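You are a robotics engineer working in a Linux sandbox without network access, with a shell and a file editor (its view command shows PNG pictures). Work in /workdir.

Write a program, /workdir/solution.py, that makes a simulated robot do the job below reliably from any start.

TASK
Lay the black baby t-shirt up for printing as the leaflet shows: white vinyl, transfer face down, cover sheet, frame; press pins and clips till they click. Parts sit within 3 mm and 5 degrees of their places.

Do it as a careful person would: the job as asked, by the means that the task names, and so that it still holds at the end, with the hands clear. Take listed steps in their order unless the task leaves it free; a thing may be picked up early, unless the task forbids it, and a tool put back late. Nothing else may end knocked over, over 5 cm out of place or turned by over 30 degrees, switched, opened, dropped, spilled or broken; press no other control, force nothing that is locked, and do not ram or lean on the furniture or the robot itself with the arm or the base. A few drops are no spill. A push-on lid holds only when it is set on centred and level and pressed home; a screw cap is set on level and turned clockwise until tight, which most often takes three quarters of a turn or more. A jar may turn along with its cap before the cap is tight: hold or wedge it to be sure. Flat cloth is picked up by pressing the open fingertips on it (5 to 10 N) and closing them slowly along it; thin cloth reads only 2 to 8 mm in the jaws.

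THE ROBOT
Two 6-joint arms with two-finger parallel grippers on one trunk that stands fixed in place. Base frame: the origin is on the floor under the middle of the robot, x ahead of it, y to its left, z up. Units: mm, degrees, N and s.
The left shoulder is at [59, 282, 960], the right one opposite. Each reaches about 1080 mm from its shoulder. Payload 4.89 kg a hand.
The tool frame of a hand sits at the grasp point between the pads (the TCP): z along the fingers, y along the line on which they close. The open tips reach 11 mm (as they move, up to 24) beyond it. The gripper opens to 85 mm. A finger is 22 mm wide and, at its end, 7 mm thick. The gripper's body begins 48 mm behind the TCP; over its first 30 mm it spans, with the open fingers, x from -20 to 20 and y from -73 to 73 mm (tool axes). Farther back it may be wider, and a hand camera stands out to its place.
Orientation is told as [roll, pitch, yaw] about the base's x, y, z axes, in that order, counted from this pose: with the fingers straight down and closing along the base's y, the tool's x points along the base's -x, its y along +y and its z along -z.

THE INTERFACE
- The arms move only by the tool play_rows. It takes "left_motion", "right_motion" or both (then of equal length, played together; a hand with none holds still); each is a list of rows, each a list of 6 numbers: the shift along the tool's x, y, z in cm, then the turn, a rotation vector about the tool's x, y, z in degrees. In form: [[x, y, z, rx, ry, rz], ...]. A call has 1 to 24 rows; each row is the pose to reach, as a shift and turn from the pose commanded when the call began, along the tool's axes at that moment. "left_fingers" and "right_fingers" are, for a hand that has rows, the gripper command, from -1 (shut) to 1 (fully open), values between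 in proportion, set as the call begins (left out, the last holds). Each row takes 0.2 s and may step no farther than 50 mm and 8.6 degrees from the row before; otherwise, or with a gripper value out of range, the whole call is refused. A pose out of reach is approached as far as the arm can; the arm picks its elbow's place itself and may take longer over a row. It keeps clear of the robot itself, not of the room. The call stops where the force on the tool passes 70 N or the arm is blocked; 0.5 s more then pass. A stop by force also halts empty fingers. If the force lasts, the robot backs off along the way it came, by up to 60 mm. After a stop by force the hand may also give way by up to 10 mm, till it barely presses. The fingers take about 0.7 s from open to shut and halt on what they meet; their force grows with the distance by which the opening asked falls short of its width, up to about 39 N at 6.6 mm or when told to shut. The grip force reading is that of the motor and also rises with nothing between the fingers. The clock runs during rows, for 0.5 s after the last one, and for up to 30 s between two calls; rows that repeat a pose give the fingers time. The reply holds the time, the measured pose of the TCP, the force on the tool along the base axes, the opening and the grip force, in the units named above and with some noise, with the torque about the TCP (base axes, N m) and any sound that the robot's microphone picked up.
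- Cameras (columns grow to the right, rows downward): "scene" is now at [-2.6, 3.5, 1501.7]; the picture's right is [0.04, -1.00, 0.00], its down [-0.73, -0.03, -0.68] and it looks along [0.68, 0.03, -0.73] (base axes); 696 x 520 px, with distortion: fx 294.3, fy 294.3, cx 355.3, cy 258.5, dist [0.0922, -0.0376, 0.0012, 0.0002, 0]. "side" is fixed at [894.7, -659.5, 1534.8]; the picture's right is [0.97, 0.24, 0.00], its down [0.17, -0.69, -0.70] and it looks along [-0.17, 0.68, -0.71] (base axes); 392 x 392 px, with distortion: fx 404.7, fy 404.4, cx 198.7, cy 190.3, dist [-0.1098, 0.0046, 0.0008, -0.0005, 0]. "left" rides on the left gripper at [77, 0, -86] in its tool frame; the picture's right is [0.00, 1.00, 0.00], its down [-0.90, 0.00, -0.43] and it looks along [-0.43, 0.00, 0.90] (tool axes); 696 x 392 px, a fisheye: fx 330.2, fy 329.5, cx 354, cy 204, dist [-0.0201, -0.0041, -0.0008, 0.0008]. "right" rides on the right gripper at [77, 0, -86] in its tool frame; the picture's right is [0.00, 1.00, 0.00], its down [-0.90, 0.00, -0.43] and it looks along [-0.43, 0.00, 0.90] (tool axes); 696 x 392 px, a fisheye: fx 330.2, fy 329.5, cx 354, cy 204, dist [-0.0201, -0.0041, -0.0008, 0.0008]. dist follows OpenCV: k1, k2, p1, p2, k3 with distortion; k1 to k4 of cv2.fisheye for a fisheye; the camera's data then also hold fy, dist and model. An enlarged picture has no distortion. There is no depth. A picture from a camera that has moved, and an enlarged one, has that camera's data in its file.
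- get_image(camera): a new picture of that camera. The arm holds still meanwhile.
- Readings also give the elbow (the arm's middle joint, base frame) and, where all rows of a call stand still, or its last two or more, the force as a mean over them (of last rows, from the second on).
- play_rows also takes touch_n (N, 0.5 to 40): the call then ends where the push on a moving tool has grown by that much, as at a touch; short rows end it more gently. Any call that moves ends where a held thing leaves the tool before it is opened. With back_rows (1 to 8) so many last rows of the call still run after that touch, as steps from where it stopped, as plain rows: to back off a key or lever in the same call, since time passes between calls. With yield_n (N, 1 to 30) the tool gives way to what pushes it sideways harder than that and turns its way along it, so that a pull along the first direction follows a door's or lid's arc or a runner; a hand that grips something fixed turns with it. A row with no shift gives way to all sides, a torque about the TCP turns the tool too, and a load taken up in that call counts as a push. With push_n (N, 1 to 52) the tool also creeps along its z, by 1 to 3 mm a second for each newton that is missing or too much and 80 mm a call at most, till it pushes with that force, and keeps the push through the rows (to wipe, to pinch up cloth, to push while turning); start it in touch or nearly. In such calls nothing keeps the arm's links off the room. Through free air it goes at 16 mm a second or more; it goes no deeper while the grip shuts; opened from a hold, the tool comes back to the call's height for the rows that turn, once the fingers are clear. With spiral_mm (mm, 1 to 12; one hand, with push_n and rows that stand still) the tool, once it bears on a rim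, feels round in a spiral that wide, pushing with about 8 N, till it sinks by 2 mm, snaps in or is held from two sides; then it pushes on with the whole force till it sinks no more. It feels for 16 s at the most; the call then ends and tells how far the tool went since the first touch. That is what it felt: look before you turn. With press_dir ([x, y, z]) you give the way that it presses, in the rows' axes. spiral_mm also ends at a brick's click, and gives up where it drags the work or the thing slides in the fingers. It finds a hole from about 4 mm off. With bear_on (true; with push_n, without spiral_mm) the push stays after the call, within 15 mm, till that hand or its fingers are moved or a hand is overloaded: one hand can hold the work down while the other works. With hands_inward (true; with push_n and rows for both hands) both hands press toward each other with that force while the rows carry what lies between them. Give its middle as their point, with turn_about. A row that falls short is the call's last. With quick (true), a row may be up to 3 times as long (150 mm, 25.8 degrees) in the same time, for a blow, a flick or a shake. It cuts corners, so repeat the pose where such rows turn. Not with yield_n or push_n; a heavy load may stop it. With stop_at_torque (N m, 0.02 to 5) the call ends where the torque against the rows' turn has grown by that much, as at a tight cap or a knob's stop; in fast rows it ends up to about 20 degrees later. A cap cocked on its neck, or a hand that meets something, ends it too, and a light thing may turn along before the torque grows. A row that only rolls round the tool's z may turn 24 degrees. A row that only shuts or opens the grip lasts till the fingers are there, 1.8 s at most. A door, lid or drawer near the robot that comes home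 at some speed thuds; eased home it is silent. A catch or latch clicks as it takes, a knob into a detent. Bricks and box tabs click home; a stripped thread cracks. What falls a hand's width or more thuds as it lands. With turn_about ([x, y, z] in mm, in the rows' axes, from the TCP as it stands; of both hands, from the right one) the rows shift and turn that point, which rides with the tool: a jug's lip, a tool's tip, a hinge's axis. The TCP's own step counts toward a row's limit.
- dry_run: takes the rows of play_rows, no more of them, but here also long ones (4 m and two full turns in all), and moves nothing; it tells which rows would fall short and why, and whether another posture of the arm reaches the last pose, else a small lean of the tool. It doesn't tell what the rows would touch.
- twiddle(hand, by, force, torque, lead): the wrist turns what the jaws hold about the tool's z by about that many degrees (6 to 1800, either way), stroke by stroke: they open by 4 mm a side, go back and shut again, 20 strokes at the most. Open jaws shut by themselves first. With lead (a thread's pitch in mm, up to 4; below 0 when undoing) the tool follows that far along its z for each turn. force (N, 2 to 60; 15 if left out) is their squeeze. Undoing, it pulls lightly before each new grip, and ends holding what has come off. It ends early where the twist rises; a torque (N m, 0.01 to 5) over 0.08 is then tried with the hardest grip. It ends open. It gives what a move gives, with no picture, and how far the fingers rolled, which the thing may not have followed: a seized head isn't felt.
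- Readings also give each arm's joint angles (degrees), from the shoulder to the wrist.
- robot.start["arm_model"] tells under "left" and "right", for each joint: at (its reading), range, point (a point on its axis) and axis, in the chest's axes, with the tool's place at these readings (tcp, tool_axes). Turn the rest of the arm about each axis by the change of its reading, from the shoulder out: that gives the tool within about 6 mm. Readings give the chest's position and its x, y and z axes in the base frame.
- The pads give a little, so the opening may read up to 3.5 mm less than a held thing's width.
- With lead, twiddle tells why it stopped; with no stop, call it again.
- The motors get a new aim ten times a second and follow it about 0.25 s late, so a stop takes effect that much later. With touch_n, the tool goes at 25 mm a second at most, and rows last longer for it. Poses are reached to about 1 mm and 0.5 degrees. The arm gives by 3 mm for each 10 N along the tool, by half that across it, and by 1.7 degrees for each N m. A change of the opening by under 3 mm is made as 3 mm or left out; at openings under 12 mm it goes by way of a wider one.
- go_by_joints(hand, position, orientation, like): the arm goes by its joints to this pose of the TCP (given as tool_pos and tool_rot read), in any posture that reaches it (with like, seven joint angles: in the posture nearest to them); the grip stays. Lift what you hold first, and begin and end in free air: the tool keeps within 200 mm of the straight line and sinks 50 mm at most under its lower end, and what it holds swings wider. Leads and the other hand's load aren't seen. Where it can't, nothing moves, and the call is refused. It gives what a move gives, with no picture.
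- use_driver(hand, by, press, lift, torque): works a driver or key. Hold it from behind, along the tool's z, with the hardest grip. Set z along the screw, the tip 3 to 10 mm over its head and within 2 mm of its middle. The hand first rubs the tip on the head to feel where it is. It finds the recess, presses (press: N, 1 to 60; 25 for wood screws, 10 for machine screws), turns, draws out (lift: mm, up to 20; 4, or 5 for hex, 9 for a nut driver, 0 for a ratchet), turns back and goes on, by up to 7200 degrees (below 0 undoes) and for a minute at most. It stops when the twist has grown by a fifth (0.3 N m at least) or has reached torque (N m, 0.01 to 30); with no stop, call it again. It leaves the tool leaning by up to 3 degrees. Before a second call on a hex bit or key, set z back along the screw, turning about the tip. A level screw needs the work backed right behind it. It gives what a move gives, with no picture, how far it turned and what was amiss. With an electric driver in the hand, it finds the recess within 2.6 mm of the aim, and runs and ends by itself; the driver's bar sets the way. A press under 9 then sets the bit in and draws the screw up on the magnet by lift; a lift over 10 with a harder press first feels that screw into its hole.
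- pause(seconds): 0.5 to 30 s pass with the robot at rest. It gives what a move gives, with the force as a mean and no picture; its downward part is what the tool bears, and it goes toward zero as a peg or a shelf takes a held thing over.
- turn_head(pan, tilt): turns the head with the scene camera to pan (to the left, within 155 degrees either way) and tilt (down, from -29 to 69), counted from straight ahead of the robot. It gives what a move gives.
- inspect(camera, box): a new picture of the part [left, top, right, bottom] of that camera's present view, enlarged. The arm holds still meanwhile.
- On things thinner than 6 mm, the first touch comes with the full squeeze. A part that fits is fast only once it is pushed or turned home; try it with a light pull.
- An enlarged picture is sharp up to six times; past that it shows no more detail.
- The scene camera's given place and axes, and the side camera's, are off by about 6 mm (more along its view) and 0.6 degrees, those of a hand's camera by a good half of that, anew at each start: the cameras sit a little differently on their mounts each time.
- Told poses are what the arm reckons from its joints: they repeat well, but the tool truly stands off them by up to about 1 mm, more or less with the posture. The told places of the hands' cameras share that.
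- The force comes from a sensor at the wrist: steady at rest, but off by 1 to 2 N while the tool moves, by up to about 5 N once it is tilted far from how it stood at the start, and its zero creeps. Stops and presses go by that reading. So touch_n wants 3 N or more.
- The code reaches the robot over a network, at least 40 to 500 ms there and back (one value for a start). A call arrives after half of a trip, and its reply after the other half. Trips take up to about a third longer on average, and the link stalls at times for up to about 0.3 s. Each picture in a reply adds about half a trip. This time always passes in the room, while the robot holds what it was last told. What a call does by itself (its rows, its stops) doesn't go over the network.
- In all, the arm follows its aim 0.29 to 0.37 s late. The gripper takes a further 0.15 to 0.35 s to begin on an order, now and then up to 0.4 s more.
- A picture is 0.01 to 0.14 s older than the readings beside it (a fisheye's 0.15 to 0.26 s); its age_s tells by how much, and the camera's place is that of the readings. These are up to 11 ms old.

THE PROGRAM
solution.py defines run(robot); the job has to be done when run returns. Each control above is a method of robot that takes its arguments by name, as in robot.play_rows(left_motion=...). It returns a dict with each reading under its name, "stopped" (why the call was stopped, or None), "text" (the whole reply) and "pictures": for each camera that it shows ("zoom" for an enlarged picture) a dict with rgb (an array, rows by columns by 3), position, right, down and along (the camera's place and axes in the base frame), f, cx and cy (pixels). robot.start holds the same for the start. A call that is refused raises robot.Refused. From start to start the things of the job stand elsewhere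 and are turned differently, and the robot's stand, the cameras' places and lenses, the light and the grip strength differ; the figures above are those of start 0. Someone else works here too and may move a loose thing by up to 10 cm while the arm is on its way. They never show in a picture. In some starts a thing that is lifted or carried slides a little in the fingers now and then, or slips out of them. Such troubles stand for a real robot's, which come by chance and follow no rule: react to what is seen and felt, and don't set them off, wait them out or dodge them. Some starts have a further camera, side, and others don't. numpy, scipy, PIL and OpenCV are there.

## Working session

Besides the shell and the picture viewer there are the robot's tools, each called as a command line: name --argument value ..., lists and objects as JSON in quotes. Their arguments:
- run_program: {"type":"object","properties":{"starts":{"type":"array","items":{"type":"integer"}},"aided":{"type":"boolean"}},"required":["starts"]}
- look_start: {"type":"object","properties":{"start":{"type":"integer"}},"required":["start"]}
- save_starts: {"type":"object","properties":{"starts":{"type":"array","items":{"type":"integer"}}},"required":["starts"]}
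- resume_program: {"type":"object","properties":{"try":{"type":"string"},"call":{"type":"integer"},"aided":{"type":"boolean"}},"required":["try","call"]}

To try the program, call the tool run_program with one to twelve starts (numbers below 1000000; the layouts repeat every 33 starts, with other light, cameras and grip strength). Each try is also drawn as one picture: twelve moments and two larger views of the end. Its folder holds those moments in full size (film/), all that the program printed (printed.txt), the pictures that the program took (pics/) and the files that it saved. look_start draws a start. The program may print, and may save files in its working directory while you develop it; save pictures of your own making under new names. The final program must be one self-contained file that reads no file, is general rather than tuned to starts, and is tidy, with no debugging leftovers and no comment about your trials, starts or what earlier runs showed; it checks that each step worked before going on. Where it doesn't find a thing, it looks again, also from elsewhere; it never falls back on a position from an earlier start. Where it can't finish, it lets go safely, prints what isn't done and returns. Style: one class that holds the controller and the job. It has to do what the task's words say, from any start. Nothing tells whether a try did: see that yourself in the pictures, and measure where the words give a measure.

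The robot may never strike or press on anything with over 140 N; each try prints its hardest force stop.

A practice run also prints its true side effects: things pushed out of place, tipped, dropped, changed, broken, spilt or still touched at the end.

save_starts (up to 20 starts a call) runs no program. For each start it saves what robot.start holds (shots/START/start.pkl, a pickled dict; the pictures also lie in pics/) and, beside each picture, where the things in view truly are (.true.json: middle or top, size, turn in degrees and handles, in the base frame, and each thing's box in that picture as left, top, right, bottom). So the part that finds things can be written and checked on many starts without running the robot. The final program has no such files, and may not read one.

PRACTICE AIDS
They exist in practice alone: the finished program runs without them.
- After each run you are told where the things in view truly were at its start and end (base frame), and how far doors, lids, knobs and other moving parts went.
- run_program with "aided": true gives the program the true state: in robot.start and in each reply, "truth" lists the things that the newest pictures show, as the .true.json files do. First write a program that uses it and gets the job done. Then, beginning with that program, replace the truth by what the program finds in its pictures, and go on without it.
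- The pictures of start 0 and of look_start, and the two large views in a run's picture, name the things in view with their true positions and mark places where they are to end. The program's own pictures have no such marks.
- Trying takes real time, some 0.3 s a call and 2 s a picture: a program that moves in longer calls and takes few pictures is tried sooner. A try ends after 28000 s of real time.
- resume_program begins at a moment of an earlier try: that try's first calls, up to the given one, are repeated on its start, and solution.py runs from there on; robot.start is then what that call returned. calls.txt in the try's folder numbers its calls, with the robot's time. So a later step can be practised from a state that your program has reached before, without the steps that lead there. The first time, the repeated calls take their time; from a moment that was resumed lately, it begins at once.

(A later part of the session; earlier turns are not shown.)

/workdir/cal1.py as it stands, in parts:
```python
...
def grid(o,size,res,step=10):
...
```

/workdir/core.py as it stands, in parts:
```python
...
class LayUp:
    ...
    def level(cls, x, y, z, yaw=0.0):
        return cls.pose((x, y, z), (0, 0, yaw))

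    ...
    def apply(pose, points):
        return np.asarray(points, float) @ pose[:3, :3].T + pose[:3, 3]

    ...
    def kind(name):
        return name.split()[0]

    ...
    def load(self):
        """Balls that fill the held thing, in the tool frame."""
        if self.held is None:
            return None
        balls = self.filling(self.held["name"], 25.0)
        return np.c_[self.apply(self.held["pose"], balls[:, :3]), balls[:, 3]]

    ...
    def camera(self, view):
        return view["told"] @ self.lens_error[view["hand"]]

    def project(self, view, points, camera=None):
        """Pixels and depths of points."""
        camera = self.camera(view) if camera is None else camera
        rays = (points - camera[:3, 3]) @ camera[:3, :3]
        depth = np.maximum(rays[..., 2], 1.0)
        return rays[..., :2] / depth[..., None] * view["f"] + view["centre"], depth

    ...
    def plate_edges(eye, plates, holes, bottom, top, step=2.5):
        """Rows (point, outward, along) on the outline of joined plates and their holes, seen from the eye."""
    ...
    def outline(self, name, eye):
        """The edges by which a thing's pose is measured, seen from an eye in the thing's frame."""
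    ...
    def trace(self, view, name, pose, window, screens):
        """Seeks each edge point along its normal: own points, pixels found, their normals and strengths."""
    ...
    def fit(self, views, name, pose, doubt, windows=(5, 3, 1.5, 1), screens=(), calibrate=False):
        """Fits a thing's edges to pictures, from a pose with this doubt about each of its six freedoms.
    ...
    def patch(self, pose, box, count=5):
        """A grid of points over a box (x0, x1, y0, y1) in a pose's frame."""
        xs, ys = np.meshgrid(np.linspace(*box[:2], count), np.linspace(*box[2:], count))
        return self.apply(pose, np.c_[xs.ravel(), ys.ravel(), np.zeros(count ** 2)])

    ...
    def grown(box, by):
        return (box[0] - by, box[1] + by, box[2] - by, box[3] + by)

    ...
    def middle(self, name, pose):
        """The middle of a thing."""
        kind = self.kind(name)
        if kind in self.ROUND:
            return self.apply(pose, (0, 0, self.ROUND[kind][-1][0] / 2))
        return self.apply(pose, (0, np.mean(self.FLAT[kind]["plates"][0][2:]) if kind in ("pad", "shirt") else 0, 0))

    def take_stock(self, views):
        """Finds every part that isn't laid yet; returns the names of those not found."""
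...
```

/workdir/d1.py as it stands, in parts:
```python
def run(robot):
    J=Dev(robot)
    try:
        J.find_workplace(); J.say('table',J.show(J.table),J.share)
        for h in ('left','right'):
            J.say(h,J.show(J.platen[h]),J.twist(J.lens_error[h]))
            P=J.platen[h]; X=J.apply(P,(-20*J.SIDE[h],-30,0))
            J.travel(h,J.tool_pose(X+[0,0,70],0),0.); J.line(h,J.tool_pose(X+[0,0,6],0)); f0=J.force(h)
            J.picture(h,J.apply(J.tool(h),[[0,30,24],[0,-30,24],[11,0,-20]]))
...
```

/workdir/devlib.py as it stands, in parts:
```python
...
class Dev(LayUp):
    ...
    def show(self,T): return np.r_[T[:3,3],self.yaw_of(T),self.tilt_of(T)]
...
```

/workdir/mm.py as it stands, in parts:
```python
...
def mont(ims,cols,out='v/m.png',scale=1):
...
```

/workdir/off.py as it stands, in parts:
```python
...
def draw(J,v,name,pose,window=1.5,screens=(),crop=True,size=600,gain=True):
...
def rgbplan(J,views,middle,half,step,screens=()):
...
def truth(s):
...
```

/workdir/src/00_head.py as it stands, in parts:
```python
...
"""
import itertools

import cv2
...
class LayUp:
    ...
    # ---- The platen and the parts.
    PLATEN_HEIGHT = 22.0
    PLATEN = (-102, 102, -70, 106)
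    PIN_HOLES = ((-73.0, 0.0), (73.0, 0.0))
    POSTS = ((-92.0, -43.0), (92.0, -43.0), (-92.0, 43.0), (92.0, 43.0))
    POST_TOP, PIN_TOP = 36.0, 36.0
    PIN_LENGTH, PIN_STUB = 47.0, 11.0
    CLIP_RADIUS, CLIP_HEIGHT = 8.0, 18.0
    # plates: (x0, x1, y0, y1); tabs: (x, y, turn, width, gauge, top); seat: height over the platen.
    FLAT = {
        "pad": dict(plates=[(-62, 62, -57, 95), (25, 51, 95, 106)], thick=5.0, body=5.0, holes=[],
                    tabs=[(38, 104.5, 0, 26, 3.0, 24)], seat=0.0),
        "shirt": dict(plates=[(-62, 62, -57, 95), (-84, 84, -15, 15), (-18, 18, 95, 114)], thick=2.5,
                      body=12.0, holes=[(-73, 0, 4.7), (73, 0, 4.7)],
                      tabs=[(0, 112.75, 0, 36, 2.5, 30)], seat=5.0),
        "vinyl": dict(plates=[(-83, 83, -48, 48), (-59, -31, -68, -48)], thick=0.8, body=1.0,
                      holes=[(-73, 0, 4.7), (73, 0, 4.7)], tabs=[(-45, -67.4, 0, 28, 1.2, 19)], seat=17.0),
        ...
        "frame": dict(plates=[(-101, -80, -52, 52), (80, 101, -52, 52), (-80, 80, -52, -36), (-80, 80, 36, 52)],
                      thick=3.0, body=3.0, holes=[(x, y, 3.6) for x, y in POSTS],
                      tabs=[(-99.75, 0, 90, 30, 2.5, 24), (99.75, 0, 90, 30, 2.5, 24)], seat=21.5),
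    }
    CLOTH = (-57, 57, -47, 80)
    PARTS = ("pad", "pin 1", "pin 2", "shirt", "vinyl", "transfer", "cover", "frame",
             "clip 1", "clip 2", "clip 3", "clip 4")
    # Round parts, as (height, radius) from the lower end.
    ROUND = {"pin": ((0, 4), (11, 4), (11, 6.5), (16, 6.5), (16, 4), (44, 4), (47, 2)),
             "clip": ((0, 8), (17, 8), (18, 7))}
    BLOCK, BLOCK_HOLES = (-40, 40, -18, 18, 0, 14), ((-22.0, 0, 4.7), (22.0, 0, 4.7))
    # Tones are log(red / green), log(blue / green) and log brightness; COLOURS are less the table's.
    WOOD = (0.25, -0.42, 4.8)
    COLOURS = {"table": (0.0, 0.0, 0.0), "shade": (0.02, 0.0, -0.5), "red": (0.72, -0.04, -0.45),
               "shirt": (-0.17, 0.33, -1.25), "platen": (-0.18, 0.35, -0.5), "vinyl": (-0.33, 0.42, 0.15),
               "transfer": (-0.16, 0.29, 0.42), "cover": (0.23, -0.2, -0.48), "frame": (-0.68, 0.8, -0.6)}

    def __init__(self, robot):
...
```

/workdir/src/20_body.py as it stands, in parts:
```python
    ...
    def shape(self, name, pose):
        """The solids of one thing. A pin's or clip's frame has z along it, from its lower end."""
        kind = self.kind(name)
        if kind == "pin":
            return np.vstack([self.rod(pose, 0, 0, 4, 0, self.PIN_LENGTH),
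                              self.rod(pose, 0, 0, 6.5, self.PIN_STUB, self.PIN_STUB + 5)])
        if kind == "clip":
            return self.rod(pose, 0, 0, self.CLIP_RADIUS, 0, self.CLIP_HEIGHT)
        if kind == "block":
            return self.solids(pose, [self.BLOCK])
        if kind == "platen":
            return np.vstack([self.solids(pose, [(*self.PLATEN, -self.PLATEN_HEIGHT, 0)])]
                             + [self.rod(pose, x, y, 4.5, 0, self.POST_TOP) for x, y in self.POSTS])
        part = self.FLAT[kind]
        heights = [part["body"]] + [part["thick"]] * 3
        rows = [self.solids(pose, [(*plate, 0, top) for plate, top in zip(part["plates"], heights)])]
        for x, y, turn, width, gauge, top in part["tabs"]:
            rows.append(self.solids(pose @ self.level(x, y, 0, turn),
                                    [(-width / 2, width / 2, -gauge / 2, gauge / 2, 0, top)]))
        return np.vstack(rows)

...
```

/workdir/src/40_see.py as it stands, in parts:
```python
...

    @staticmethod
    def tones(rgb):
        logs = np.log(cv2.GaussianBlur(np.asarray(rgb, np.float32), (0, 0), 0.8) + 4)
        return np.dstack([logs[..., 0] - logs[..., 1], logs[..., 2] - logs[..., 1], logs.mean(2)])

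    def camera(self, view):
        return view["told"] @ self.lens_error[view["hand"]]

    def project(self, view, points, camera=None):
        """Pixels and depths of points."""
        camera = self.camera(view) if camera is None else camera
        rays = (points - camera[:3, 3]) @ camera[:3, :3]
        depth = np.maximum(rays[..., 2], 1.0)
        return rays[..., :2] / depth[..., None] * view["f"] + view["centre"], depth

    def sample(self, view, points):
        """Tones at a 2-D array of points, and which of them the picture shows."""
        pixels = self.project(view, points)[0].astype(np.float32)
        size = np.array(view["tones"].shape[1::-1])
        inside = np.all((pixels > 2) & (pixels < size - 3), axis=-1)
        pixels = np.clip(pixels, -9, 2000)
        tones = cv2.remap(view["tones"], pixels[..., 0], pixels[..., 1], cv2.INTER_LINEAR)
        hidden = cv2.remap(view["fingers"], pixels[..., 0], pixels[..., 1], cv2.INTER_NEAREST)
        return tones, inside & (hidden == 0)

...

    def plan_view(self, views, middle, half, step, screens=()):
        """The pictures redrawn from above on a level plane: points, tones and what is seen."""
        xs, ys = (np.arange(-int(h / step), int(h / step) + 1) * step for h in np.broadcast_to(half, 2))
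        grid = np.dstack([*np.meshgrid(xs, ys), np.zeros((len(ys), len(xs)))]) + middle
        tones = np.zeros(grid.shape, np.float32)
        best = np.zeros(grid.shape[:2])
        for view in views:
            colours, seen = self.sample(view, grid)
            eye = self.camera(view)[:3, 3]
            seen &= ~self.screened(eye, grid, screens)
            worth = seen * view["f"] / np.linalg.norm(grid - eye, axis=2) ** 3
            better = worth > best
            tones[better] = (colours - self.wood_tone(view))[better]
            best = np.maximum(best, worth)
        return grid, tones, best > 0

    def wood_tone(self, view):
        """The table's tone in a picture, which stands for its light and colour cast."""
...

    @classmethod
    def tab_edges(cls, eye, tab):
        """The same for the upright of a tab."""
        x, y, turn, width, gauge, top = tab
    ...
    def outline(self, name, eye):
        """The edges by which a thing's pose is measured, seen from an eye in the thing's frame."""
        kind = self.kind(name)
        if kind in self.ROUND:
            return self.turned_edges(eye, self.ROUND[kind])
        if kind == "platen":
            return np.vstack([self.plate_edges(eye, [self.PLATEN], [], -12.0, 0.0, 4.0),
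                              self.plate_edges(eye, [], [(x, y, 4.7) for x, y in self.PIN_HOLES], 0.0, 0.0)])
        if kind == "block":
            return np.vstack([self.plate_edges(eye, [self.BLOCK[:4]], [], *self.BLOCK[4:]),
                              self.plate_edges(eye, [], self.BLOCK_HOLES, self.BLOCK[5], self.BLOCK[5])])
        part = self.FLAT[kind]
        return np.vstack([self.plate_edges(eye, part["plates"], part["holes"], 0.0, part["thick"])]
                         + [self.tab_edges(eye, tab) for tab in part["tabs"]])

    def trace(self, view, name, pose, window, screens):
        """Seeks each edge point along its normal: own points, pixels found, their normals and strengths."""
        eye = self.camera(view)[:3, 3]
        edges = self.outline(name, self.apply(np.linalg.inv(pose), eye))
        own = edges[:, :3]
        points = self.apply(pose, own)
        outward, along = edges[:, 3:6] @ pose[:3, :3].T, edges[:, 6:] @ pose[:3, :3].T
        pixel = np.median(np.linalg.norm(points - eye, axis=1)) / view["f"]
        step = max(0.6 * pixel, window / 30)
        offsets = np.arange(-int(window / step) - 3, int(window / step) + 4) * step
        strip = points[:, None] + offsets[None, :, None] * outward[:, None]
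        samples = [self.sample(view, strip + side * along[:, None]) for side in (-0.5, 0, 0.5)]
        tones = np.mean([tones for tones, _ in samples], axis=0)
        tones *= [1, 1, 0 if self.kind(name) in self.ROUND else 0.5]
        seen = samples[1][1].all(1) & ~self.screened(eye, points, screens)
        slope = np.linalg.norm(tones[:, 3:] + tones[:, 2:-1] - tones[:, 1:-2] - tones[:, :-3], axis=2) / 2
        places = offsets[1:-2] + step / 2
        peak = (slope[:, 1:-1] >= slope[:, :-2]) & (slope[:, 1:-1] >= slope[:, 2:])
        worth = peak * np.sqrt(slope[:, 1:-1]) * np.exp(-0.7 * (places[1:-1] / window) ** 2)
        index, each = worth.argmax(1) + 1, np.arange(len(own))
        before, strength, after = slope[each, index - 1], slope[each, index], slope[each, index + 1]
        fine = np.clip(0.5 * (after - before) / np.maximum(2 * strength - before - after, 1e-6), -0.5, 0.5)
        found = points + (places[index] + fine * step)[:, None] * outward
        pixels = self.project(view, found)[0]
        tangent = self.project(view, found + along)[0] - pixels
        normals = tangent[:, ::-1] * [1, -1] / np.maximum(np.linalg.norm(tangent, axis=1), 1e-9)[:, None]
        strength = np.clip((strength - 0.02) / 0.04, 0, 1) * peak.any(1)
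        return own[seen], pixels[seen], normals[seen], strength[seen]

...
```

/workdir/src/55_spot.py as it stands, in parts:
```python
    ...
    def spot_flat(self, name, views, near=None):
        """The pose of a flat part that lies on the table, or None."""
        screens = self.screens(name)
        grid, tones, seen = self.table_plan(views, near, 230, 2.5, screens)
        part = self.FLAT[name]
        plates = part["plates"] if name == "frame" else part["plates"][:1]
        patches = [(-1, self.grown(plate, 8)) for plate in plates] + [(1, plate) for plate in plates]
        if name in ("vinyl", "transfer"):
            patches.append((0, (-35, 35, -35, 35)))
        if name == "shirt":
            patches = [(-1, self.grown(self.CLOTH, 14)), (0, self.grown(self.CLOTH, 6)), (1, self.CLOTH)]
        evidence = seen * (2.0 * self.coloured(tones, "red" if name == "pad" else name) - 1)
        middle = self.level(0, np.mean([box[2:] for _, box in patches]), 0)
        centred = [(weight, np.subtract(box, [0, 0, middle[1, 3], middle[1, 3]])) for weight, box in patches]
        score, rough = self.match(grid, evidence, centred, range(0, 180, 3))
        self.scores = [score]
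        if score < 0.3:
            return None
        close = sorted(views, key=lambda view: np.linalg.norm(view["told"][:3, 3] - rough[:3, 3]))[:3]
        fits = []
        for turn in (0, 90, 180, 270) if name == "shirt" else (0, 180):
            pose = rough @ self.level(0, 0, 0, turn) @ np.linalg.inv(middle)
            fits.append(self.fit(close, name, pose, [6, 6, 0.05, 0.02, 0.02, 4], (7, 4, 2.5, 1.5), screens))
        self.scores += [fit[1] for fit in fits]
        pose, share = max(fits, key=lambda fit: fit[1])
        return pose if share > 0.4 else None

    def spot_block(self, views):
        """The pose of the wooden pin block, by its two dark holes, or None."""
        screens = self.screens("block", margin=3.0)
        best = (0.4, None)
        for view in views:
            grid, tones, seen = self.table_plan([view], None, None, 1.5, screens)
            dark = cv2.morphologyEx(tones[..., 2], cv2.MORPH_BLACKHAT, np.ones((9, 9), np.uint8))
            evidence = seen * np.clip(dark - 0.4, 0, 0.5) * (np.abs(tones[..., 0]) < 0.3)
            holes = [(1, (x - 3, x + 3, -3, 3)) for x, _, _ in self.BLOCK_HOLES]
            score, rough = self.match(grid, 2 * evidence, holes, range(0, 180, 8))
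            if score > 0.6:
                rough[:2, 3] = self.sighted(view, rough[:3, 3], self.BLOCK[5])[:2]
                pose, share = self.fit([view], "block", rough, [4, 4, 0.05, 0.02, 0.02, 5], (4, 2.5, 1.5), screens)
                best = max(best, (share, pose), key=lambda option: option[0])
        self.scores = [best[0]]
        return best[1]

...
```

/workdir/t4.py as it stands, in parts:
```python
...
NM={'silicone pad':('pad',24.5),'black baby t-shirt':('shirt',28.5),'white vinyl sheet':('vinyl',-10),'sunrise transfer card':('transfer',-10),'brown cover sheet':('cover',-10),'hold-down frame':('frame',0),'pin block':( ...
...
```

```bash
cd /workdir && cat > dims.py <<'E'
from t4 import *
import copy
J,V=load('008_start12')
def refine(name,setter,p0,pose,wins=(3,2,1.2,1,.8),zd=.5):
    vs=[v for v in V if v.get('of')==name]; p=np.array(p0,float); k=J.kind(name)
    setter(p)
    pose,_=J.fit(vs,name,pose,[4,4,zd,.05,.05,3] if k!='pin' else [1,4,4,4,1,.02],(5,3,2))
    for w in wins:
        setter(p)
        eyes=[J.apply(np.linalg.inv(pose),J.camera(v)[:3,3]) for v in vs]
        E0=[J.outline(name,e) for e in eyes]; tr=[J.trace(v,name,pose,w,()) for v in vs]
        idx=[np.array([np.argmin(np.abs(e[:,:3]-o).sum(1)) for o in t[0]]) for e,t in zip(E0,tr)]
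        dE=[]
        for i in range(len(p)):
            for h in (.003,-.003):
                q=p.copy(); q[i]+=h; setter(q); E1=[J.outline(name,e) for e in eyes]
                if all(len(a)==len(b) and np.abs(a-b)[:,:3].max()<.1 for a,b in zip(E0,E1)): dE.append([(b-a)[ix,:3]/h for a,b,ix in zip(E0,E1,idx)]); break
            else: dE.append([np.zeros((len(ix),3)) for ix in idx])
        setter(p)
        def res(x):
            P=pose@J.pose(x[:3],x[3:6]); r=[]
            for j,(v,(own,px,n,st)) in enumerate(zip(vs,tr)):
                o=own+sum(x[6+i]*dE[i][j] for i in range(len(p))); at,d=J.project(v,J.apply(P,o)); r.append(np.sum((at-px)*n,1)*d/v['f']*st)
            return np.r_[np.concatenate(r),x[:6]/np.array([3,3,zd,.03,.03,2] if k!='pin' else [1,3,3,3,1,.02])*.3,(p+x[6:]-p0)*.05]
        from scipy.optimize import least_squares
        x=least_squares(res,np.zeros(6+len(p)),loss='cauchy',f_scale=max(w/5,.2)).x
        p=p+x[6:]; pose=pose@J.pose(x[:3],x[3:6])
    setter(p); pose,sh=J.fit(vs,name,pose,[1,1,.3,.02,.02,1],(1,))
    print(name,p.round(2),'share',round(sh,2),show(pose),'table z',J.platen[vs[0]['hand']][2,3]-22)
    return [draw(J,v,name,pose,1,size=460) for v in vs]
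F=J.FLAT; ims=[]
def tp(n): 
    t=[t for t in truth(12) if NM.get(t['name'],[0])[0]==n][0]; return J.level(*t['centre'][:2],720.5,t['yaw'])@J.level(0,-NM[t['name']][1],0)
def pad(p): F['pad'].update(plates=[(-p[0],p[0],-57,p[1]),(p[2],p[3],p[1],p[4])],thick=p[5],tabs=[((p[2]+p[3])/2,p[4]-1.5,0,p[3]-p[2],3,p[6])])
def shirt(p): F['shirt'].update(plates=[(-p[0],p[0],p[1],p[2]),(-p[3],p[3],-p[4],p[4]),(-p[5],p[5],p[2],p[6])],thick=p[7],holes=[(-p[9],0,p[10]),(p[9],0,p[10])],tabs=[(0,p[6]-1.25,0,2*p[5],2.5,p[8])])
def frame(p): F['frame'].update(plates=[(-p[0],-p[1],-p[2],p[2]),(p[1],p[0],-p[2],p[2]),(-p[1],p[1],-p[2],-p[3]),(-p[1],p[1],p[3],p[2])],thick=p[4],holes=[(sx*p[5],sy*p[6],p[7]) for sx in(-1,1) for sy in(-1,1)],tabs=[(s*p[8],0,90,p[9],2.5,p[10]) for s in(-1,1)])
def sheet(n):
    def f(p): F[n].update(plates=[(-p[0],p[0],p[1],p[2]),(p[3],p[4],p[5],p[1])],thick=p[6],holes=[(-p[7],0,p[8]),(p[7],0,p[8])],tabs=[((p[3]+p[4])/2,p[5]+.6,0,p[4]-p[3],1.2,p[9])])
    return f
def pin(p): J.ROUND['pin']=((0,p[0]),(p[1],p[0]),(p[1],p[2]),(p[3],p[2]),(p[3],p[4]),(p[5],p[4]),(p[6],p[7]))
def clip(p): J.ROUND['clip']=((0,p[0]),(p[1],p[0]),(p[2],p[3]))
def block(p): J.BLOCK=(-p[0],p[0],-p[1],p[1],0,p[2]); J.BLOCK_HOLES=((-p[3],0,p[4]),(p[3],0,p[4]))
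ims+=refine('pad',pad,[62,93,25,51,106,4,24],tp('pad'))[:3]
ims+=refine('shirt',shirt,[62,-57,95,84,15,18,114,2.5,30,73,4.7],tp('shirt'))[:3]
ims+=refine('frame',frame,[101,80,52,36,3,92,43,3.6,99.75,30,24],tp('frame'))[:3]
refine('vinyl',sheet('vinyl'),[83,-48,48,-59,-31,-68,.8,73,4.7,19],tp('vinyl'))
refine('cover',sheet('cover'),[83,-48,48,31,59,-68,.8,73,4.7,19],tp('cover'))
if 'block' in J.things: refine('block',block,[40,18,14,22,4.7],J.things['block'])
i2=refine('pin 1',pin,[4,11,6.5,16,4,44,47,2],J.things['pin 1'])
i2+=refine('clip 1',clip,[8,17,18,7],J.things['clip 1'])
mont(ims,3); mont(i2,5,'v/m2.png',.6)
E
python3 dims.py
```

```text
pad [ 62.17  93.54  26.33  52.04 106.25   3.44  22.52] share 0.82 [766.14 193.01 721.74 -87.04   0.61] table z 720.8723408641345
shirt [ 62.2  -55.94  93.74  84.24  15.51  18.15 111.64   1.8   30.34  73.02   4.41] share 0.76 [970.23 165.   721.   -93.22   0.53] table z 720.8723408641345
frame [101.04  80.19  51.98  36.16   1.54  92.33  43.16   3.24  99.67  30.    22.22] share 0.88 [956.01 -61.24 720.5  -84.72   0.18] table z 719.9415422203972
vinyl [ 83.31 -48.33  48.31 -59.4  -31.17 -68.48   1.02  73.23   4.52  19.13] share 0.91 [ 852.2  -292.2   719.55  -91.56    0.08] table z 719.9415422203972
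cover [ 83.21 -48.12  47.99  31.24  59.22 -67.81   0.72  73.21   4.72  18.23] share 0.91 [ 676.61 -248.1   719.65  -68.25    0.13] table z 719.9415422203972
block [39.87 17.76 14.2  21.92  4.66] share 0.64 [648.63 164.7  720.02  89.87   0.53] table z 720.8723408641345
pin 1 [ 3.18 10.94  5.36 16.42  3.33 42.96 46.54  1.41] share 0.69 [675.6  269.9  729.16 -68.65  94.12] table z 720.8723408641345
clip 1 [ 8.   17.   18.05  6.87] share 0.84 [689.69  62.37 720.19 -73.32   0.  ] table z 720.8723408641345
```

View /workdir/v/m.png

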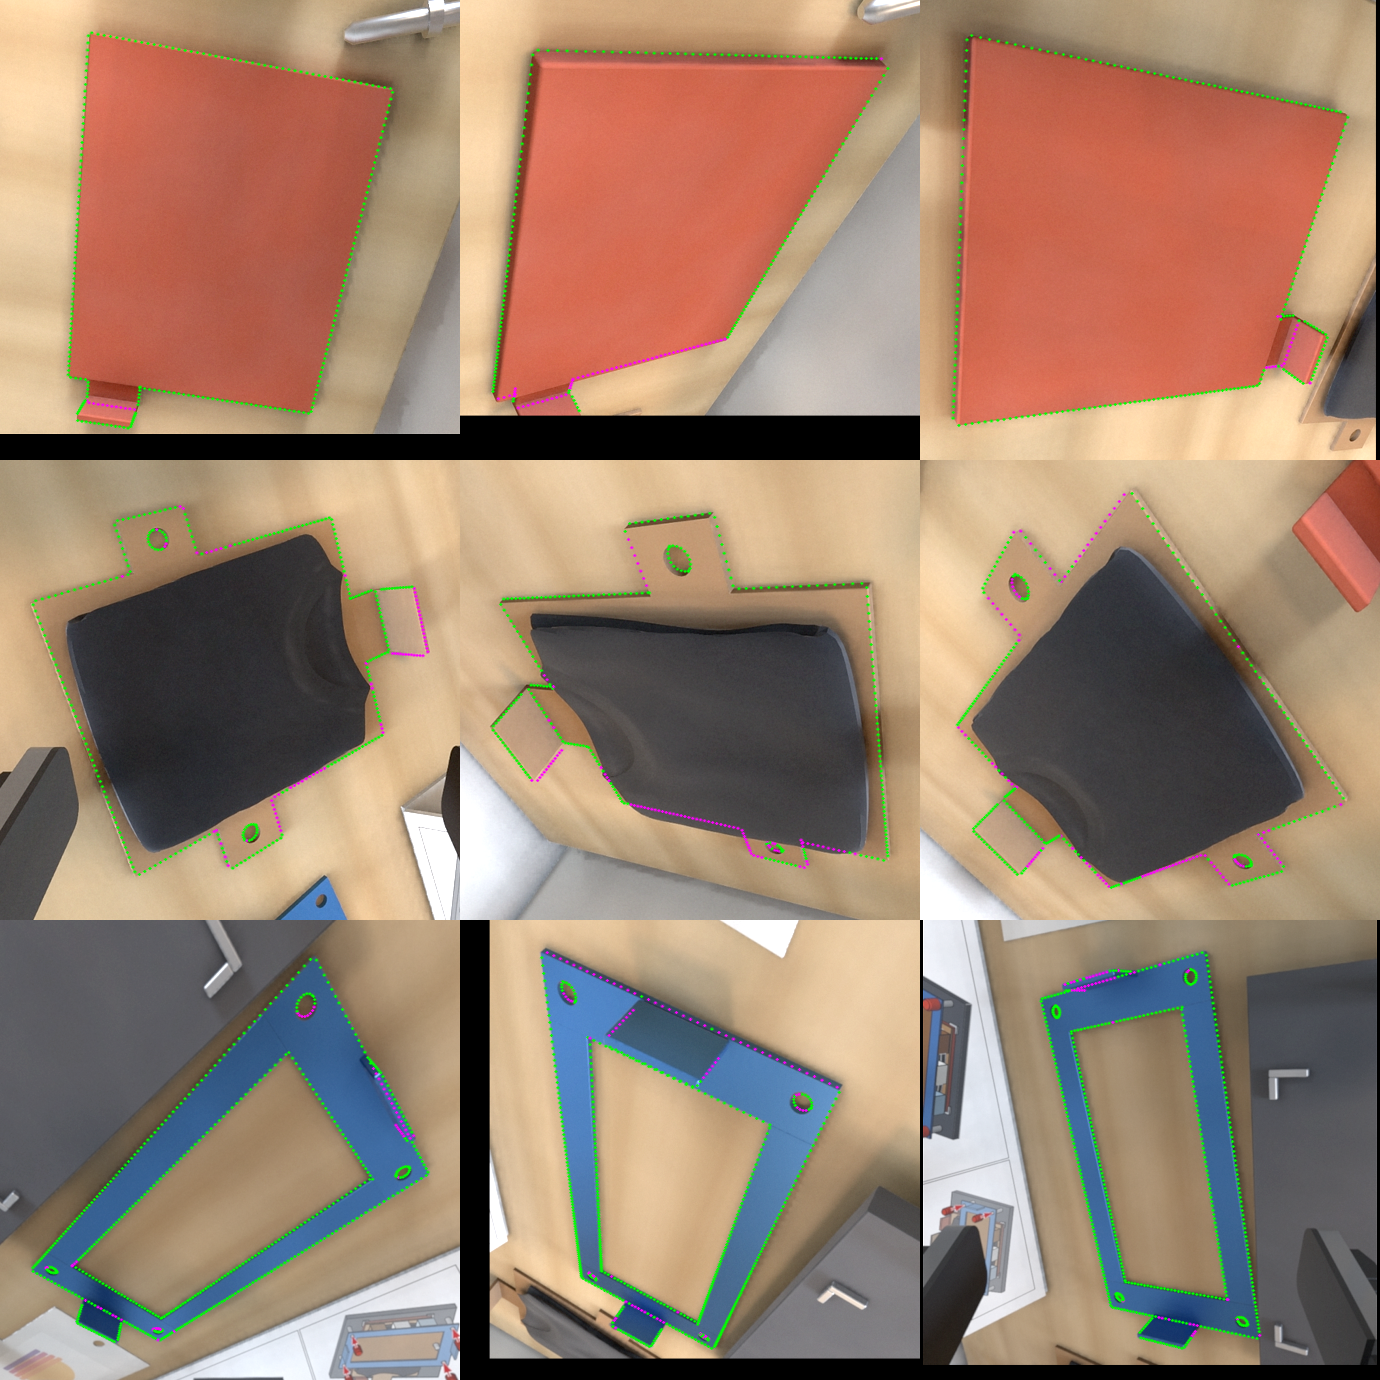

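View /workdir/v/m2.png

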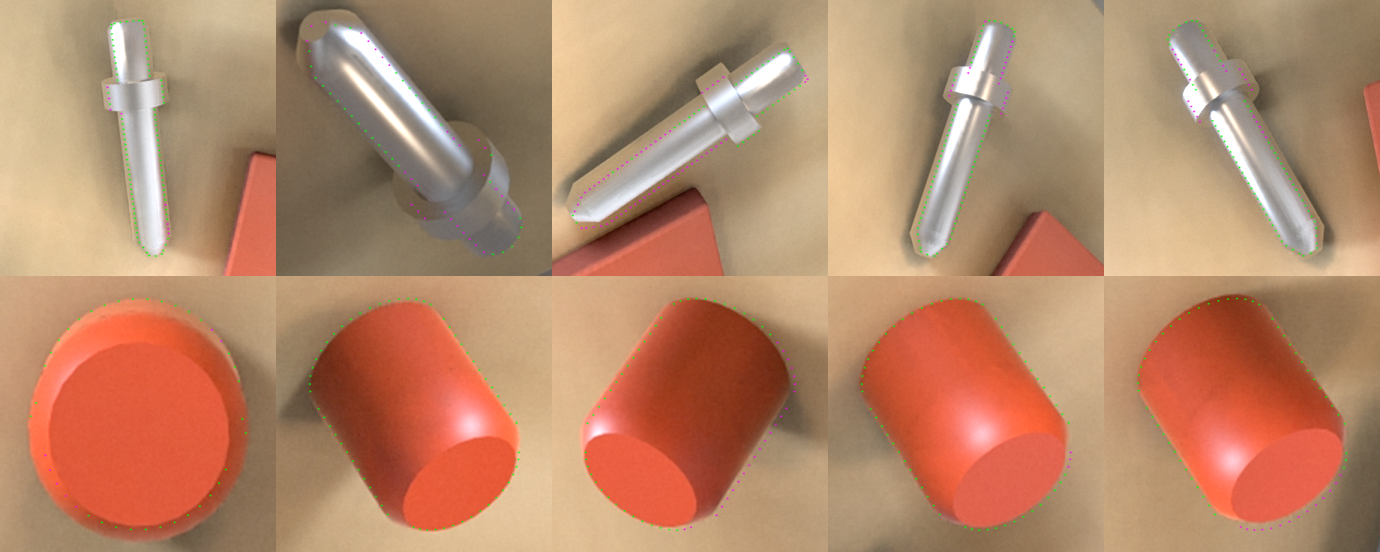

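```bash
cd /workdir && python3 - <<'E'
src=open('dims.py').read().split("F=J.FLAT")[0]
exec(src)
for v in V:
    if 'calibrate' in v['tag'] and v['hand']=='right': v['of']='platen'
P={}
def out(name,eye):
    p=P['p']
    E=[J.plate_edges(eye,[(-p[0],p[0],p[1],p[2])],[],-p[3],0,4.),J.plate_edges(eye,[],[(-p[4],0,p[5]),(p[4],0,p[5])],0,0)]
    w,l=p[9],p[10]
    for s in (-1,1):
        for y,d in ((p[7],-1),(p[8],1)):
            b1=sorted([s*p[6],s*(p[6]+w)])+sorted([y+d*w,y-d*l]); b2=sorted([s*p[6],s*(p[6]-l)])+sorted([y,y+d*w])
            E.append(J.plate_edges(eye,[b1,b2],[],0,p[11],1.3))
    return np.vstack(E)
J.outline=out
ims=refine('platen',lambda p:P.update(p=p),[102,-70,106,12,73,4.7,63.5,-58.5,96.5,3,12,2.5],J.platen['right'])
vs=[v for v in V if v.get('of')=='platen']
v=min(vs,key=lambda v:np.linalg.norm(v['told'][:2,3]-J.platen['right'][:2,3]))
mont([draw(J,x,'platen',J.platen['right'],1,size=700) for x in (v,vs[0])],2)
E
```

```text
platen [101.83 -69.57 106.4   12.4   73.1    3.67  63.3  -58.19  94.58   2.79  12.07   3.75] share 0.76 [781.85 -50.48 742.17 -90.17   0.1 ] table z 719.9415422203972
```

View /workdir/v/m.png

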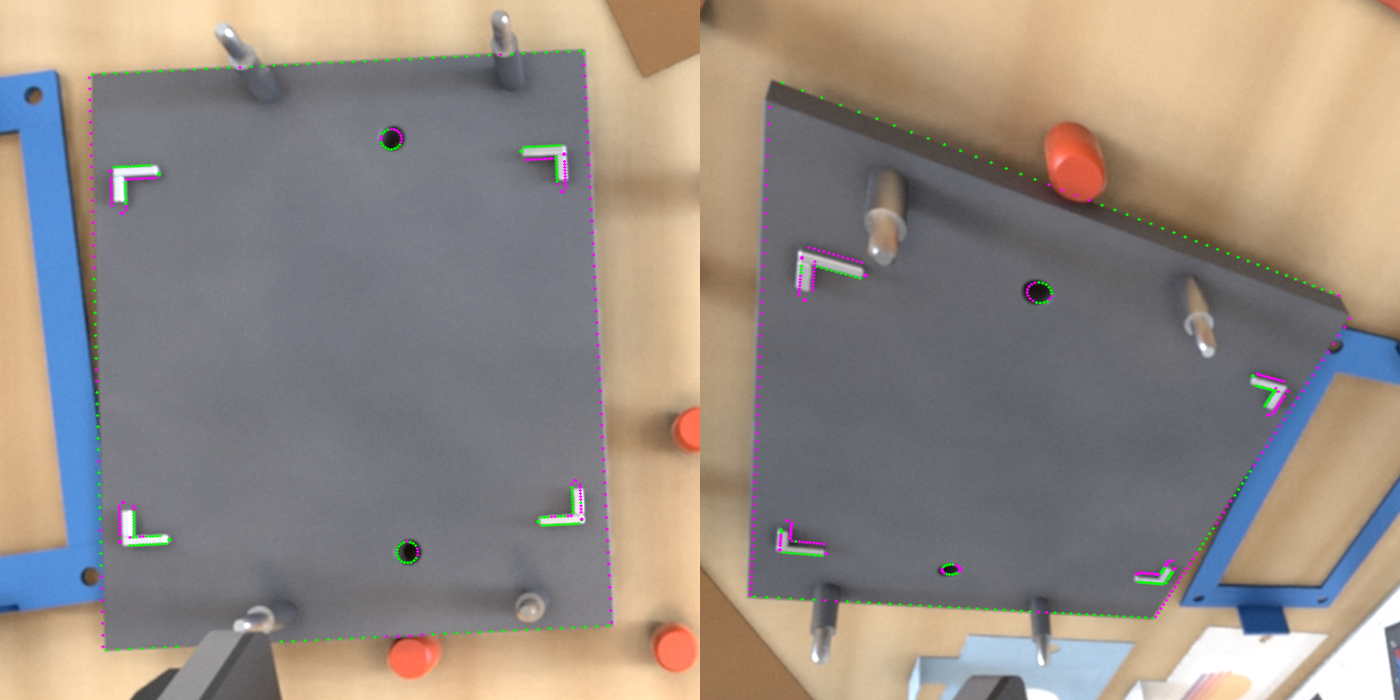

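```bash
cd /workdir && python3 - <<'E'
from t4 import *
J,V=load('008_start12')
def sheet(v,T,half,step,grid=5):
    xs=np.arange(-half[0],half[0],step); ys=np.arange(-half[1],half[1],step)
    g=J.apply(T,np.dstack([*np.meshgrid(xs,ys),np.zeros((len(ys),len(xs)))]))
    px=J.project(v,g)[0].astype(np.float32); im=cv2.remap(v['rgb'],px[...,0],px[...,1],cv2.INTER_CUBIC)
    im=np.clip(255*(im/max(np.percentile(im,97),1)*.9)**.8,0,255).astype(np.uint8)
    for x in range(-60,60):
        for y in range(-60,60):
            if (x%grid==0 or y%grid==0): cv2.circle(im,(int(round((x+half[0])/step)),int(round((y+half[1])/step))),1 if x%grid==0 and y%grid==0 else 0,(0,255,0) if x and y else (255,0,255),-1)
    return im
ims=[]
P=J.platen['right']; vs=[v for v in V if 'calibrate' in v['tag'] and v['hand']=='right']
H=P@J.level(73,0,0); v=min(vs,key=lambda v:np.linalg.norm(v['told'][:3,3]-H[:3,3])); ims.append(sheet(v,H,(12,25),.075))
v=[v for v in V if v.get('of')=='pin 1'][0]; p=J.things['pin 1']; p,_=J.fit([v],'pin 1',p,[.1,4,4,6,.1,.02],(3,2,1))
e=J.apply(np.linalg.inv(p),J.camera(v)[:3,3]); a=np.degrees(np.arctan2(e[1],e[0]))
ims.append(sheet(v,p@J.level(0,0,23.5,a+90)@J.pose(turn=(90,0,0)),(12,25),.075))
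for sx,sy in ((92,43),(-92,-43)):
    H=P@J.level(sx,sy,0)
    def sl(v): e=J.apply(np.linalg.inv(H),J.camera(v)[:3,3]); return np.hypot(*e[:2])/e[2]
    v=max(vs,key=sl); e=J.apply(np.linalg.inv(H),J.camera(v)[:3,3]); a=np.degrees(np.arctan2(e[1],e[0])); print(np.degrees(np.arctan(sl(v))))
    ims.append(sheet(v,H@J.level(0,0,20,a+90)@J.pose(turn=(-90,0,0)),(12,25),.075))
mont(ims,4)
E
```

```text
55.25716369976982
64.40998673814782
```

View /workdir/v/m.png

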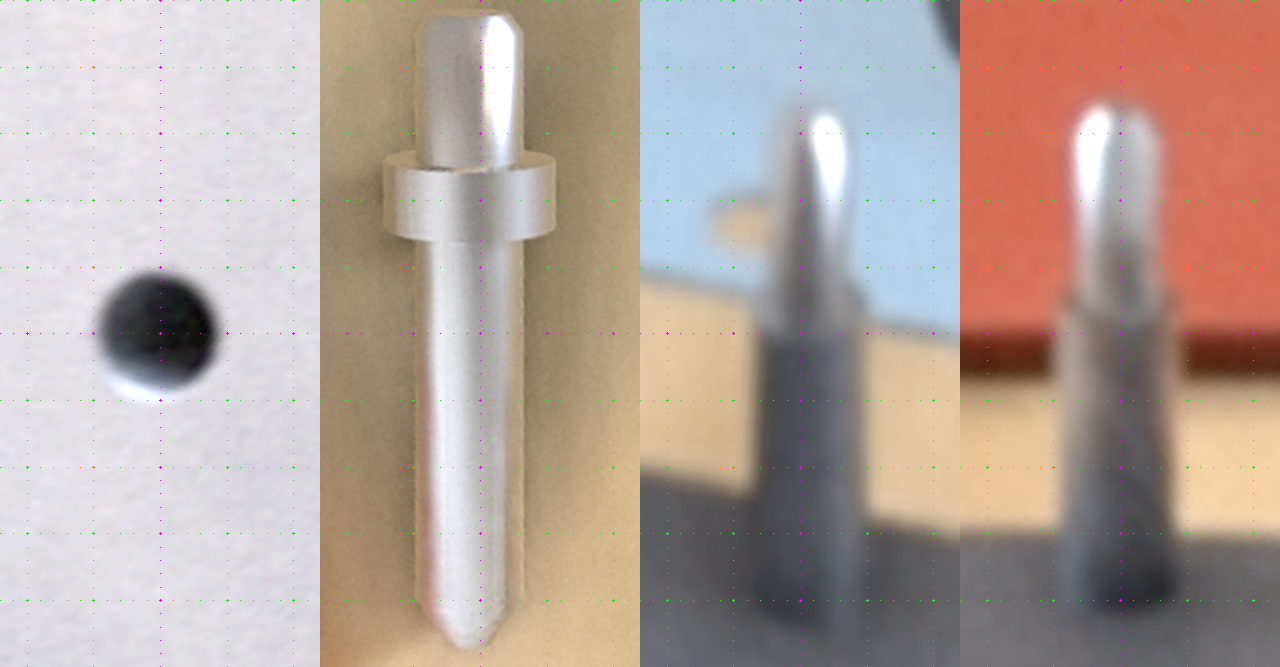

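```bash
cd /workdir && python3 - <<'E'
p='src/00_head.py'; s=open(p).read()
a=s.index('    # plates: (x0'); b=s.index('    PARTS =')
s=s[:a]+'''    # plates: (x0, x1, y0, y1); holes: (x, y, r); tabs: (x, y, turn, width, gauge, top); seat: over the platen.
    FLAT = {
        "pad": dict(plates=((-62, 62, -57, 93), (26, 52, 93, 106)), thick=4.0, holes=(),
                    tabs=((39, 104.5, 0, 26, 3.0, 23.5),), seat=0.0),
        "shirt": dict(plates=((-62, 62, -56.5, 93.5), (-84, 84, -15.5, 15.5), (-18, 18, 93.5, 114)), thick=2.5,
                      holes=((-73, 0, 4.5), (73, 0, 4.5)), tabs=((0, 112.5, 0, 36, 3.0, 30),), seat=5.0),
        "vinyl": dict(plates=((-83, 83, -48, 48), (-59, -31, -68, -48)), thick=0.8,
                      holes=((-73, 0, 4.6), (73, 0, 4.6)), tabs=((-45, -67.4, 0, 28, 1.2, 19),), seat=17.0),
        "transfer": dict(plates=((-83, 83, -48, 48), (-14, 14, -68, -48)), thick=0.8,
                         holes=((-73, 0, 4.6), (73, 0, 4.6)), tabs=((0, -67.4, 0, 28, 1.2, 19),), seat=18.0),
        "cover": dict(plates=((-83, 83, -48, 48), (31, 59, -68, -48)), thick=0.8,
                      holes=((-73, 0, 4.6), (73, 0, 4.6)), tabs=((45, -67.4, 0, 28, 1.2, 19),), seat=19.0),
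        "frame": dict(plates=((-101, -80, -52, 52), (80, 101, -52, 52), (-80, 80, -52, -36), (-80, 80, 36, 52)),
                      thick=2.0, holes=tuple((x, y, 3.4) for x, y in POSTS),
                      tabs=((-99.5, 0, 90, 30, 3.0, 23), (99.5, 0, 90, 30, 3.0, 23)), seat=21.0),
    }
    CLOTH = (-56, 56, -47, 82, 0, 12)
'''+s[b:]
s=s.replace('(44, 4), (47, 2))','(43.5, 4), (47, 1.7))').replace('(17, 8), (18, 7))','(16.3, 8), (18, 6.4))').replace("import itertools\n","import functools\nimport itertools\n")
open(p,'w').write(s)

p='src/20_body.py'; s=open(p).read()
s=s.replace('''        heights = [part["body"]] + [part["thick"]] * 3
        rows = [self.solids(pose, [(*plate, 0, top) for plate, top in zip(part["plates"], heights)])]
''','''        rows = [self.solids(pose, [(*plate, 0, part["thick"]) for plate in part["plates"]]
                            + [self.CLOTH] * (kind == "shirt"))]
''').replace('''    @classmethod
    def gripper(cls, opening):''','''    @classmethod
    @functools.cache
    def gripper(cls, opening):''')
open(p,'w').write(s)

p='src/40_see.py'; s=open(p).read()
s=s.replace('''            seen &= ~self.screened(eye, grid, screens)
''','''            seen &= ~self.shadowed(eye, grid, screens)
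''').replace('''    def plan_view(self''','''    @staticmethod
    def shadowed(eye, grid, solids):
        """The same for a level grid of points."""
        mask = np.zeros(grid.shape[:2], np.uint8)
        origin, step = grid[0, 0], grid[0, 1, 0] - grid[0, 0, 0]
        for row in solids:
            corners = (list(itertools.product((-1, 1), repeat=3)) * row[12:15]) @ row[:9].reshape(3, 3).T + row[9:12]
            if corners[:, 2].max() > origin[2] - 2 and corners[:, 2].min() < eye[2]:
                drop = eye[2] - np.clip(corners[:, 2:], origin[2], eye[2] - 10)
                cast = eye[:2] + (corners[:, :2] - eye[:2]) * (eye[2] - origin[2]) / drop
                cv2.fillConvexPoly(mask, cv2.convexHull(np.round((cast - origin[:2]) / step).astype(np.int32)), 1)
        return mask > 0

    def plan_view(self''')
a=s.index('    @staticmethod\n    def plate_edges'); b=s.index('    @classmethod\n    def tab_edges')
s=s[:a]+'''    @staticmethod
    @functools.cache
    def rim(plates, holes, step):
        """Points (x, y, outward x, outward y) on the outline of joined plates and their holes."""
        points = []
        for x0, x1, y0, y1 in plates:
            xs = np.linspace(x0 + 1.2, x1 - 1.2, int((x1 - x0) / step) + 1)
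            ys = np.linspace(y0 + 1.2, y1 - 1.2, int((y1 - y0) / step) + 1)
            points += [(x, y, 0, out) for x in xs for y, out in ((y0, -1), (y1, 1))]
            points += [(x, y, out, 0) for y in ys for x, out in ((x0, -1), (x1, 1))]
        points = [(x, y, nx, ny) for x, y, nx, ny in points
                  if not any(x0 < x + nx < x1 and y0 < y + ny < y1 for x0, x1, y0, y1 in plates)]
        ring = np.linspace(0, 2 * np.pi, 20, endpoint=False)
        points += [(x + r * np.cos(a), y + r * np.sin(a), -np.cos(a), -np.sin(a)) for x, y, r in holes for a in ring]
        return np.array(points, float)

    @classmethod
    def plate_edges(cls, eye, plates, holes, bottom, top, step=2.5):
        """Rows (point, outward, along) on the outline that plates show to an eye."""
        x, y, nx, ny = cls.rim(tuple(plates), tuple(holes), step).T
        facing = (eye[0] - x) * nx + (eye[1] - y) * ny > 0
        return np.c_[x, y, np.where(facing, bottom, top), nx, ny, 0 * x, -ny, nx, 0 * x]

'''+s[b:]
s=s.replace("[(x, y, 4.7) for x, y in self.PIN_HOLES]","[(x, y, 4.0) for x, y in self.PIN_HOLES]")
s=s.replace('''        seen = samples[1][1].all(1) & ~self.screened(eye, points, screens)
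''','''        seen = samples[1][1].all(1) & ~self.screened(eye, points, screens)
        if self.kind(name) in self.FLAT:
            seen &= ~self.screened(eye, points, self.shape(name, pose)[len(self.FLAT[name]["plates"]):])
''')
a=s.index('    @staticmethod\n    def screened'); b=s.index('    @staticmethod\n    def shadowed')
s=s[:a]+'''    @staticmethod
    def screened(eye, points, solids):
        """Which points lie behind one of the solids, seen from the eye."""
        solids = np.reshape(solids, (-1, 16))
        turns, half = solids[:, :9].reshape(-1, 3, 3), solids[:, None, 12:15]
        start = (eye - solids[:, None, 9:12]) @ turns
        way = (points - eye) @ turns + 1e-9
        near, far = (-half - start) / way, (half - start) / way
        enter, leave = np.minimum(near, far).max(2), np.maximum(near, far).min(2)
        return np.any((enter < leave - 0.002) & (enter < 0.99) & (leave > 0), axis=0)

'''+s[b:]
open(p,'w').write(s)

p='src/55_spot.py'; s=open(p).read()
s=s.replace('patches = [(-1, self.grown(self.CLOTH, 14)), (0, self.grown(self.CLOTH, 6)), (1, self.CLOTH)]','patches = [(weight, self.grown(self.CLOTH, by)) for weight, by in ((-1, 16), (0, 8), (1, 0))]')
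a=s.index('        close = sorted(views'); b=s.index('    def spot_block')
s=s[:a]+'''        around = self.patch(rough, (-105, 105, -105, 105))[None]
        view = max(views, key=lambda view: self.sample(view, around)[1].mean() ** 2 * view["f"]
                   / np.linalg.norm(view["told"][:3, 3] - rough[:3, 3]) ** 2)
        fits = []
        for turn in (0, 90, 180, 270) if name == "shirt" else (0, 180):
            pose = rough @ self.level(0, 0, 0, turn) @ np.linalg.inv(middle)
            pose, share = self.fit([view], name, pose, [6, 6, 0.5, 0.02, 0.02, 4], (7, 4, 2.5, 1.5), screens)
            fits.append((share + self.tab_seen(name, view, pose), share, pose))
        self.scores += [x for fit in fits for x in fit[:2]]
        _, share, pose = max(fits, key=lambda fit: fit[0])
        return pose if share > 0.4 else None

    def tab_seen(self, name, view, pose):
        """The share of the tab's place at which the picture shows the part's own hue rather than the wood's."""
        if name == "shirt":
            return 0.0
        x, y, turn, width, _, top = self.FLAT[name]["tabs"][0]
        across, up = np.meshgrid(np.linspace(-0.4, 0.4, 5) * width, np.linspace(0.1, 0.8, 4) * top)
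        tones, seen = self.sample(view, self.apply(pose @ self.level(x, y, 0, turn), np.dstack([across, 0 * up, up])))
        hue = np.array(self.COLOURS["red" if name == "pad" else name][:2])
        return np.mean(np.where(seen, (tones - self.wood_tone(view))[..., :2] @ hue > 0.4 * hue @ hue, 0.5))

'''+s[b:]
open(p,'w').write(s)
E
./build.sh d1.py && python3 t4.py v 007_start3 007_start18 | grep -v "clip \[\|pin \[" && python3 t4.py q 007_start1 007_start7 007_start15 007_start12
```

```text
007_start3 [] 3.9 pad:0.9/-0 shirt:0.7/-0 vinyl:0.5/-1 transfer:1.1/-1 cover:1.0/-0 frame:1.2/0 pin:0.7 pin:158.3 clip:2.5 clip:0.8 clip:1.3 clip:0.8 block:MISSING
     pad [0.93, 0.74, 0.74, 1.78, 0.93]
     shirt [0.97, 0.34, 0.34, 0.11, 0.11, 0.76, 0.76, 0.11, 0.11]
     vinyl [0.85, 0.81, 0.81, 1.5, 1.0]
     transfer [0.88, 1.59, 0.79, 1.98, 0.98]
     cover [0.9, 0.81, 0.81, 1.95, 0.95]
     frame [0.79, 1.65, 0.65, 1.65, 0.65]
     block [0.4]
007_start18 ['shirt'] 4.1 pad:0.8/-0 shirt:MISSING vinyl:1.4/-0 transfer:1.5/-1 cover:1.9/-0 frame:1.6/-0 pin:198.1 pin:0.8 clip:1.5 clip:1.5 clip:1.2 clip:0.6 block:MISSING
     pad [0.94, 0.79, 0.79, 1.97, 0.97]
     shirt [0.98, 0.2, 0.2, 0.12, 0.12, 0.3, 0.3, 0.1, 0.1]
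     vinyl [0.86, 0.81, 0.81, 1.58, 1.0]
     transfer [0.9, 1.56, 0.81, 1.99, 0.99]
     cover [0.58, 0.79, 0.79, 1.91, 0.91]
     frame [0.72, 1.66, 0.66, 1.66, 0.66]
     block [0.4]
007_start1 [] 3.6 pad:1.5/-0 shirt:0.3/0 vinyl:0.4/0 transfer:0.1/-1 cover:0.6/0 frame:0.3/-0 pin:1.6 pin:1.9 clip:1.7 clip:0.1 clip:1.8 clip:0.7 block:0.5/0
007_start7 [] 3.3 pad:0.6/0 shirt:0.7/-0 vinyl:1.6/0 transfer:1.3/-1 cover:1.4/-0 frame:1.1/0 pin:1.1 pin:1.9 clip:1.4 clip:1.8 clip:0.8 clip:2.0 block:1.4/-0
007_start15 [] 3.1 pad:0.8/-0 shirt:0.8/0 vinyl:1.0/-0 transfer:0.4/-0 cover:0.5/-0 frame:0.3/0 pin:1.3 pin:3.1 clip:0.6 clip:0.8 clip:0.7 clip:0.5 block:0.6/0
007_start12 [] 3.0 pad:1.9/-0 shirt:0.8/-0 vinyl:0.6/-1 transfer:1.1/-1 cover:0.1/-0 frame:0.6/0 pin:3.0 pin:2.2 clip:2.0 clip:2.0 clip:2.4 clip:1.9 block:2.3/-0
```

```bash
cd /workdir && python3 - <<'E'
from t4 import *
ims=[]
for s in (3,18):
    J,V=load(f'007_start{s}'); S=V[-6:]; J.take_stock(S); print(J.dbg[-1])
    for t in truth(s):
        k,o=NM.get(t['name'],(0,0))
        if k=='block' or (k=='shirt' and s==18):
            p=J.level(*t['centre'][:2],J.table[2,3],t['yaw'])@J.level(0,-o,0)
            for v in S:
                if J.sample(v,J.patch(p,(-30,30,-15,15))[None])[1].all(): ims.append(draw(J,v,k,p,size=340))
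        if k=='pin':
            c=np.array(t['centre']); print(c)
            if min(np.linalg.norm(J.middle('pin',J.things[n])-c) for n in ('pin 1','pin 2'))>10:
                for v in S:
                    if J.sample(v,c[None,None])[1].all(): ims.append(rgbplan(J,[v],c,42,.25)[1])
mont(ims,4)
E
```

```text
('pin', [(0.7, np.float64(799.0), np.float64(226.0)), (0.62, np.float64(798.0), np.float64(225.0)), (0.51, np.float64(956.0), np.float64(169.0)), (0.51, np.float64(956.0), np.float64(169.0)), (0.51, np.float64(956.0), np.float64(169.0)), (0.51, np.float64(956.0), np.float64(169.0)), (0.48, np.float64(952.0), np.float64(166.0)), (0.44, np.float64(641.0), np.float64(248.0)), (0.43, np.float64(642.0), np.float64(250.0))])
[798. 226. 726.]
[642. 249. 726.]
('pin', [(0.57, np.float64(911.0), np.float64(153.0)), (0.54, np.float64(611.0), np.float64(-198.0)), (0.54, np.float64(675.0), np.float64(-8.0)), (0.46, np.float64(1163.0), np.float64(249.0)), (0.42, np.float64(912.0), np.float64(118.0))])
[674. -10. 726.]
[ 611. -197.  726.]
```

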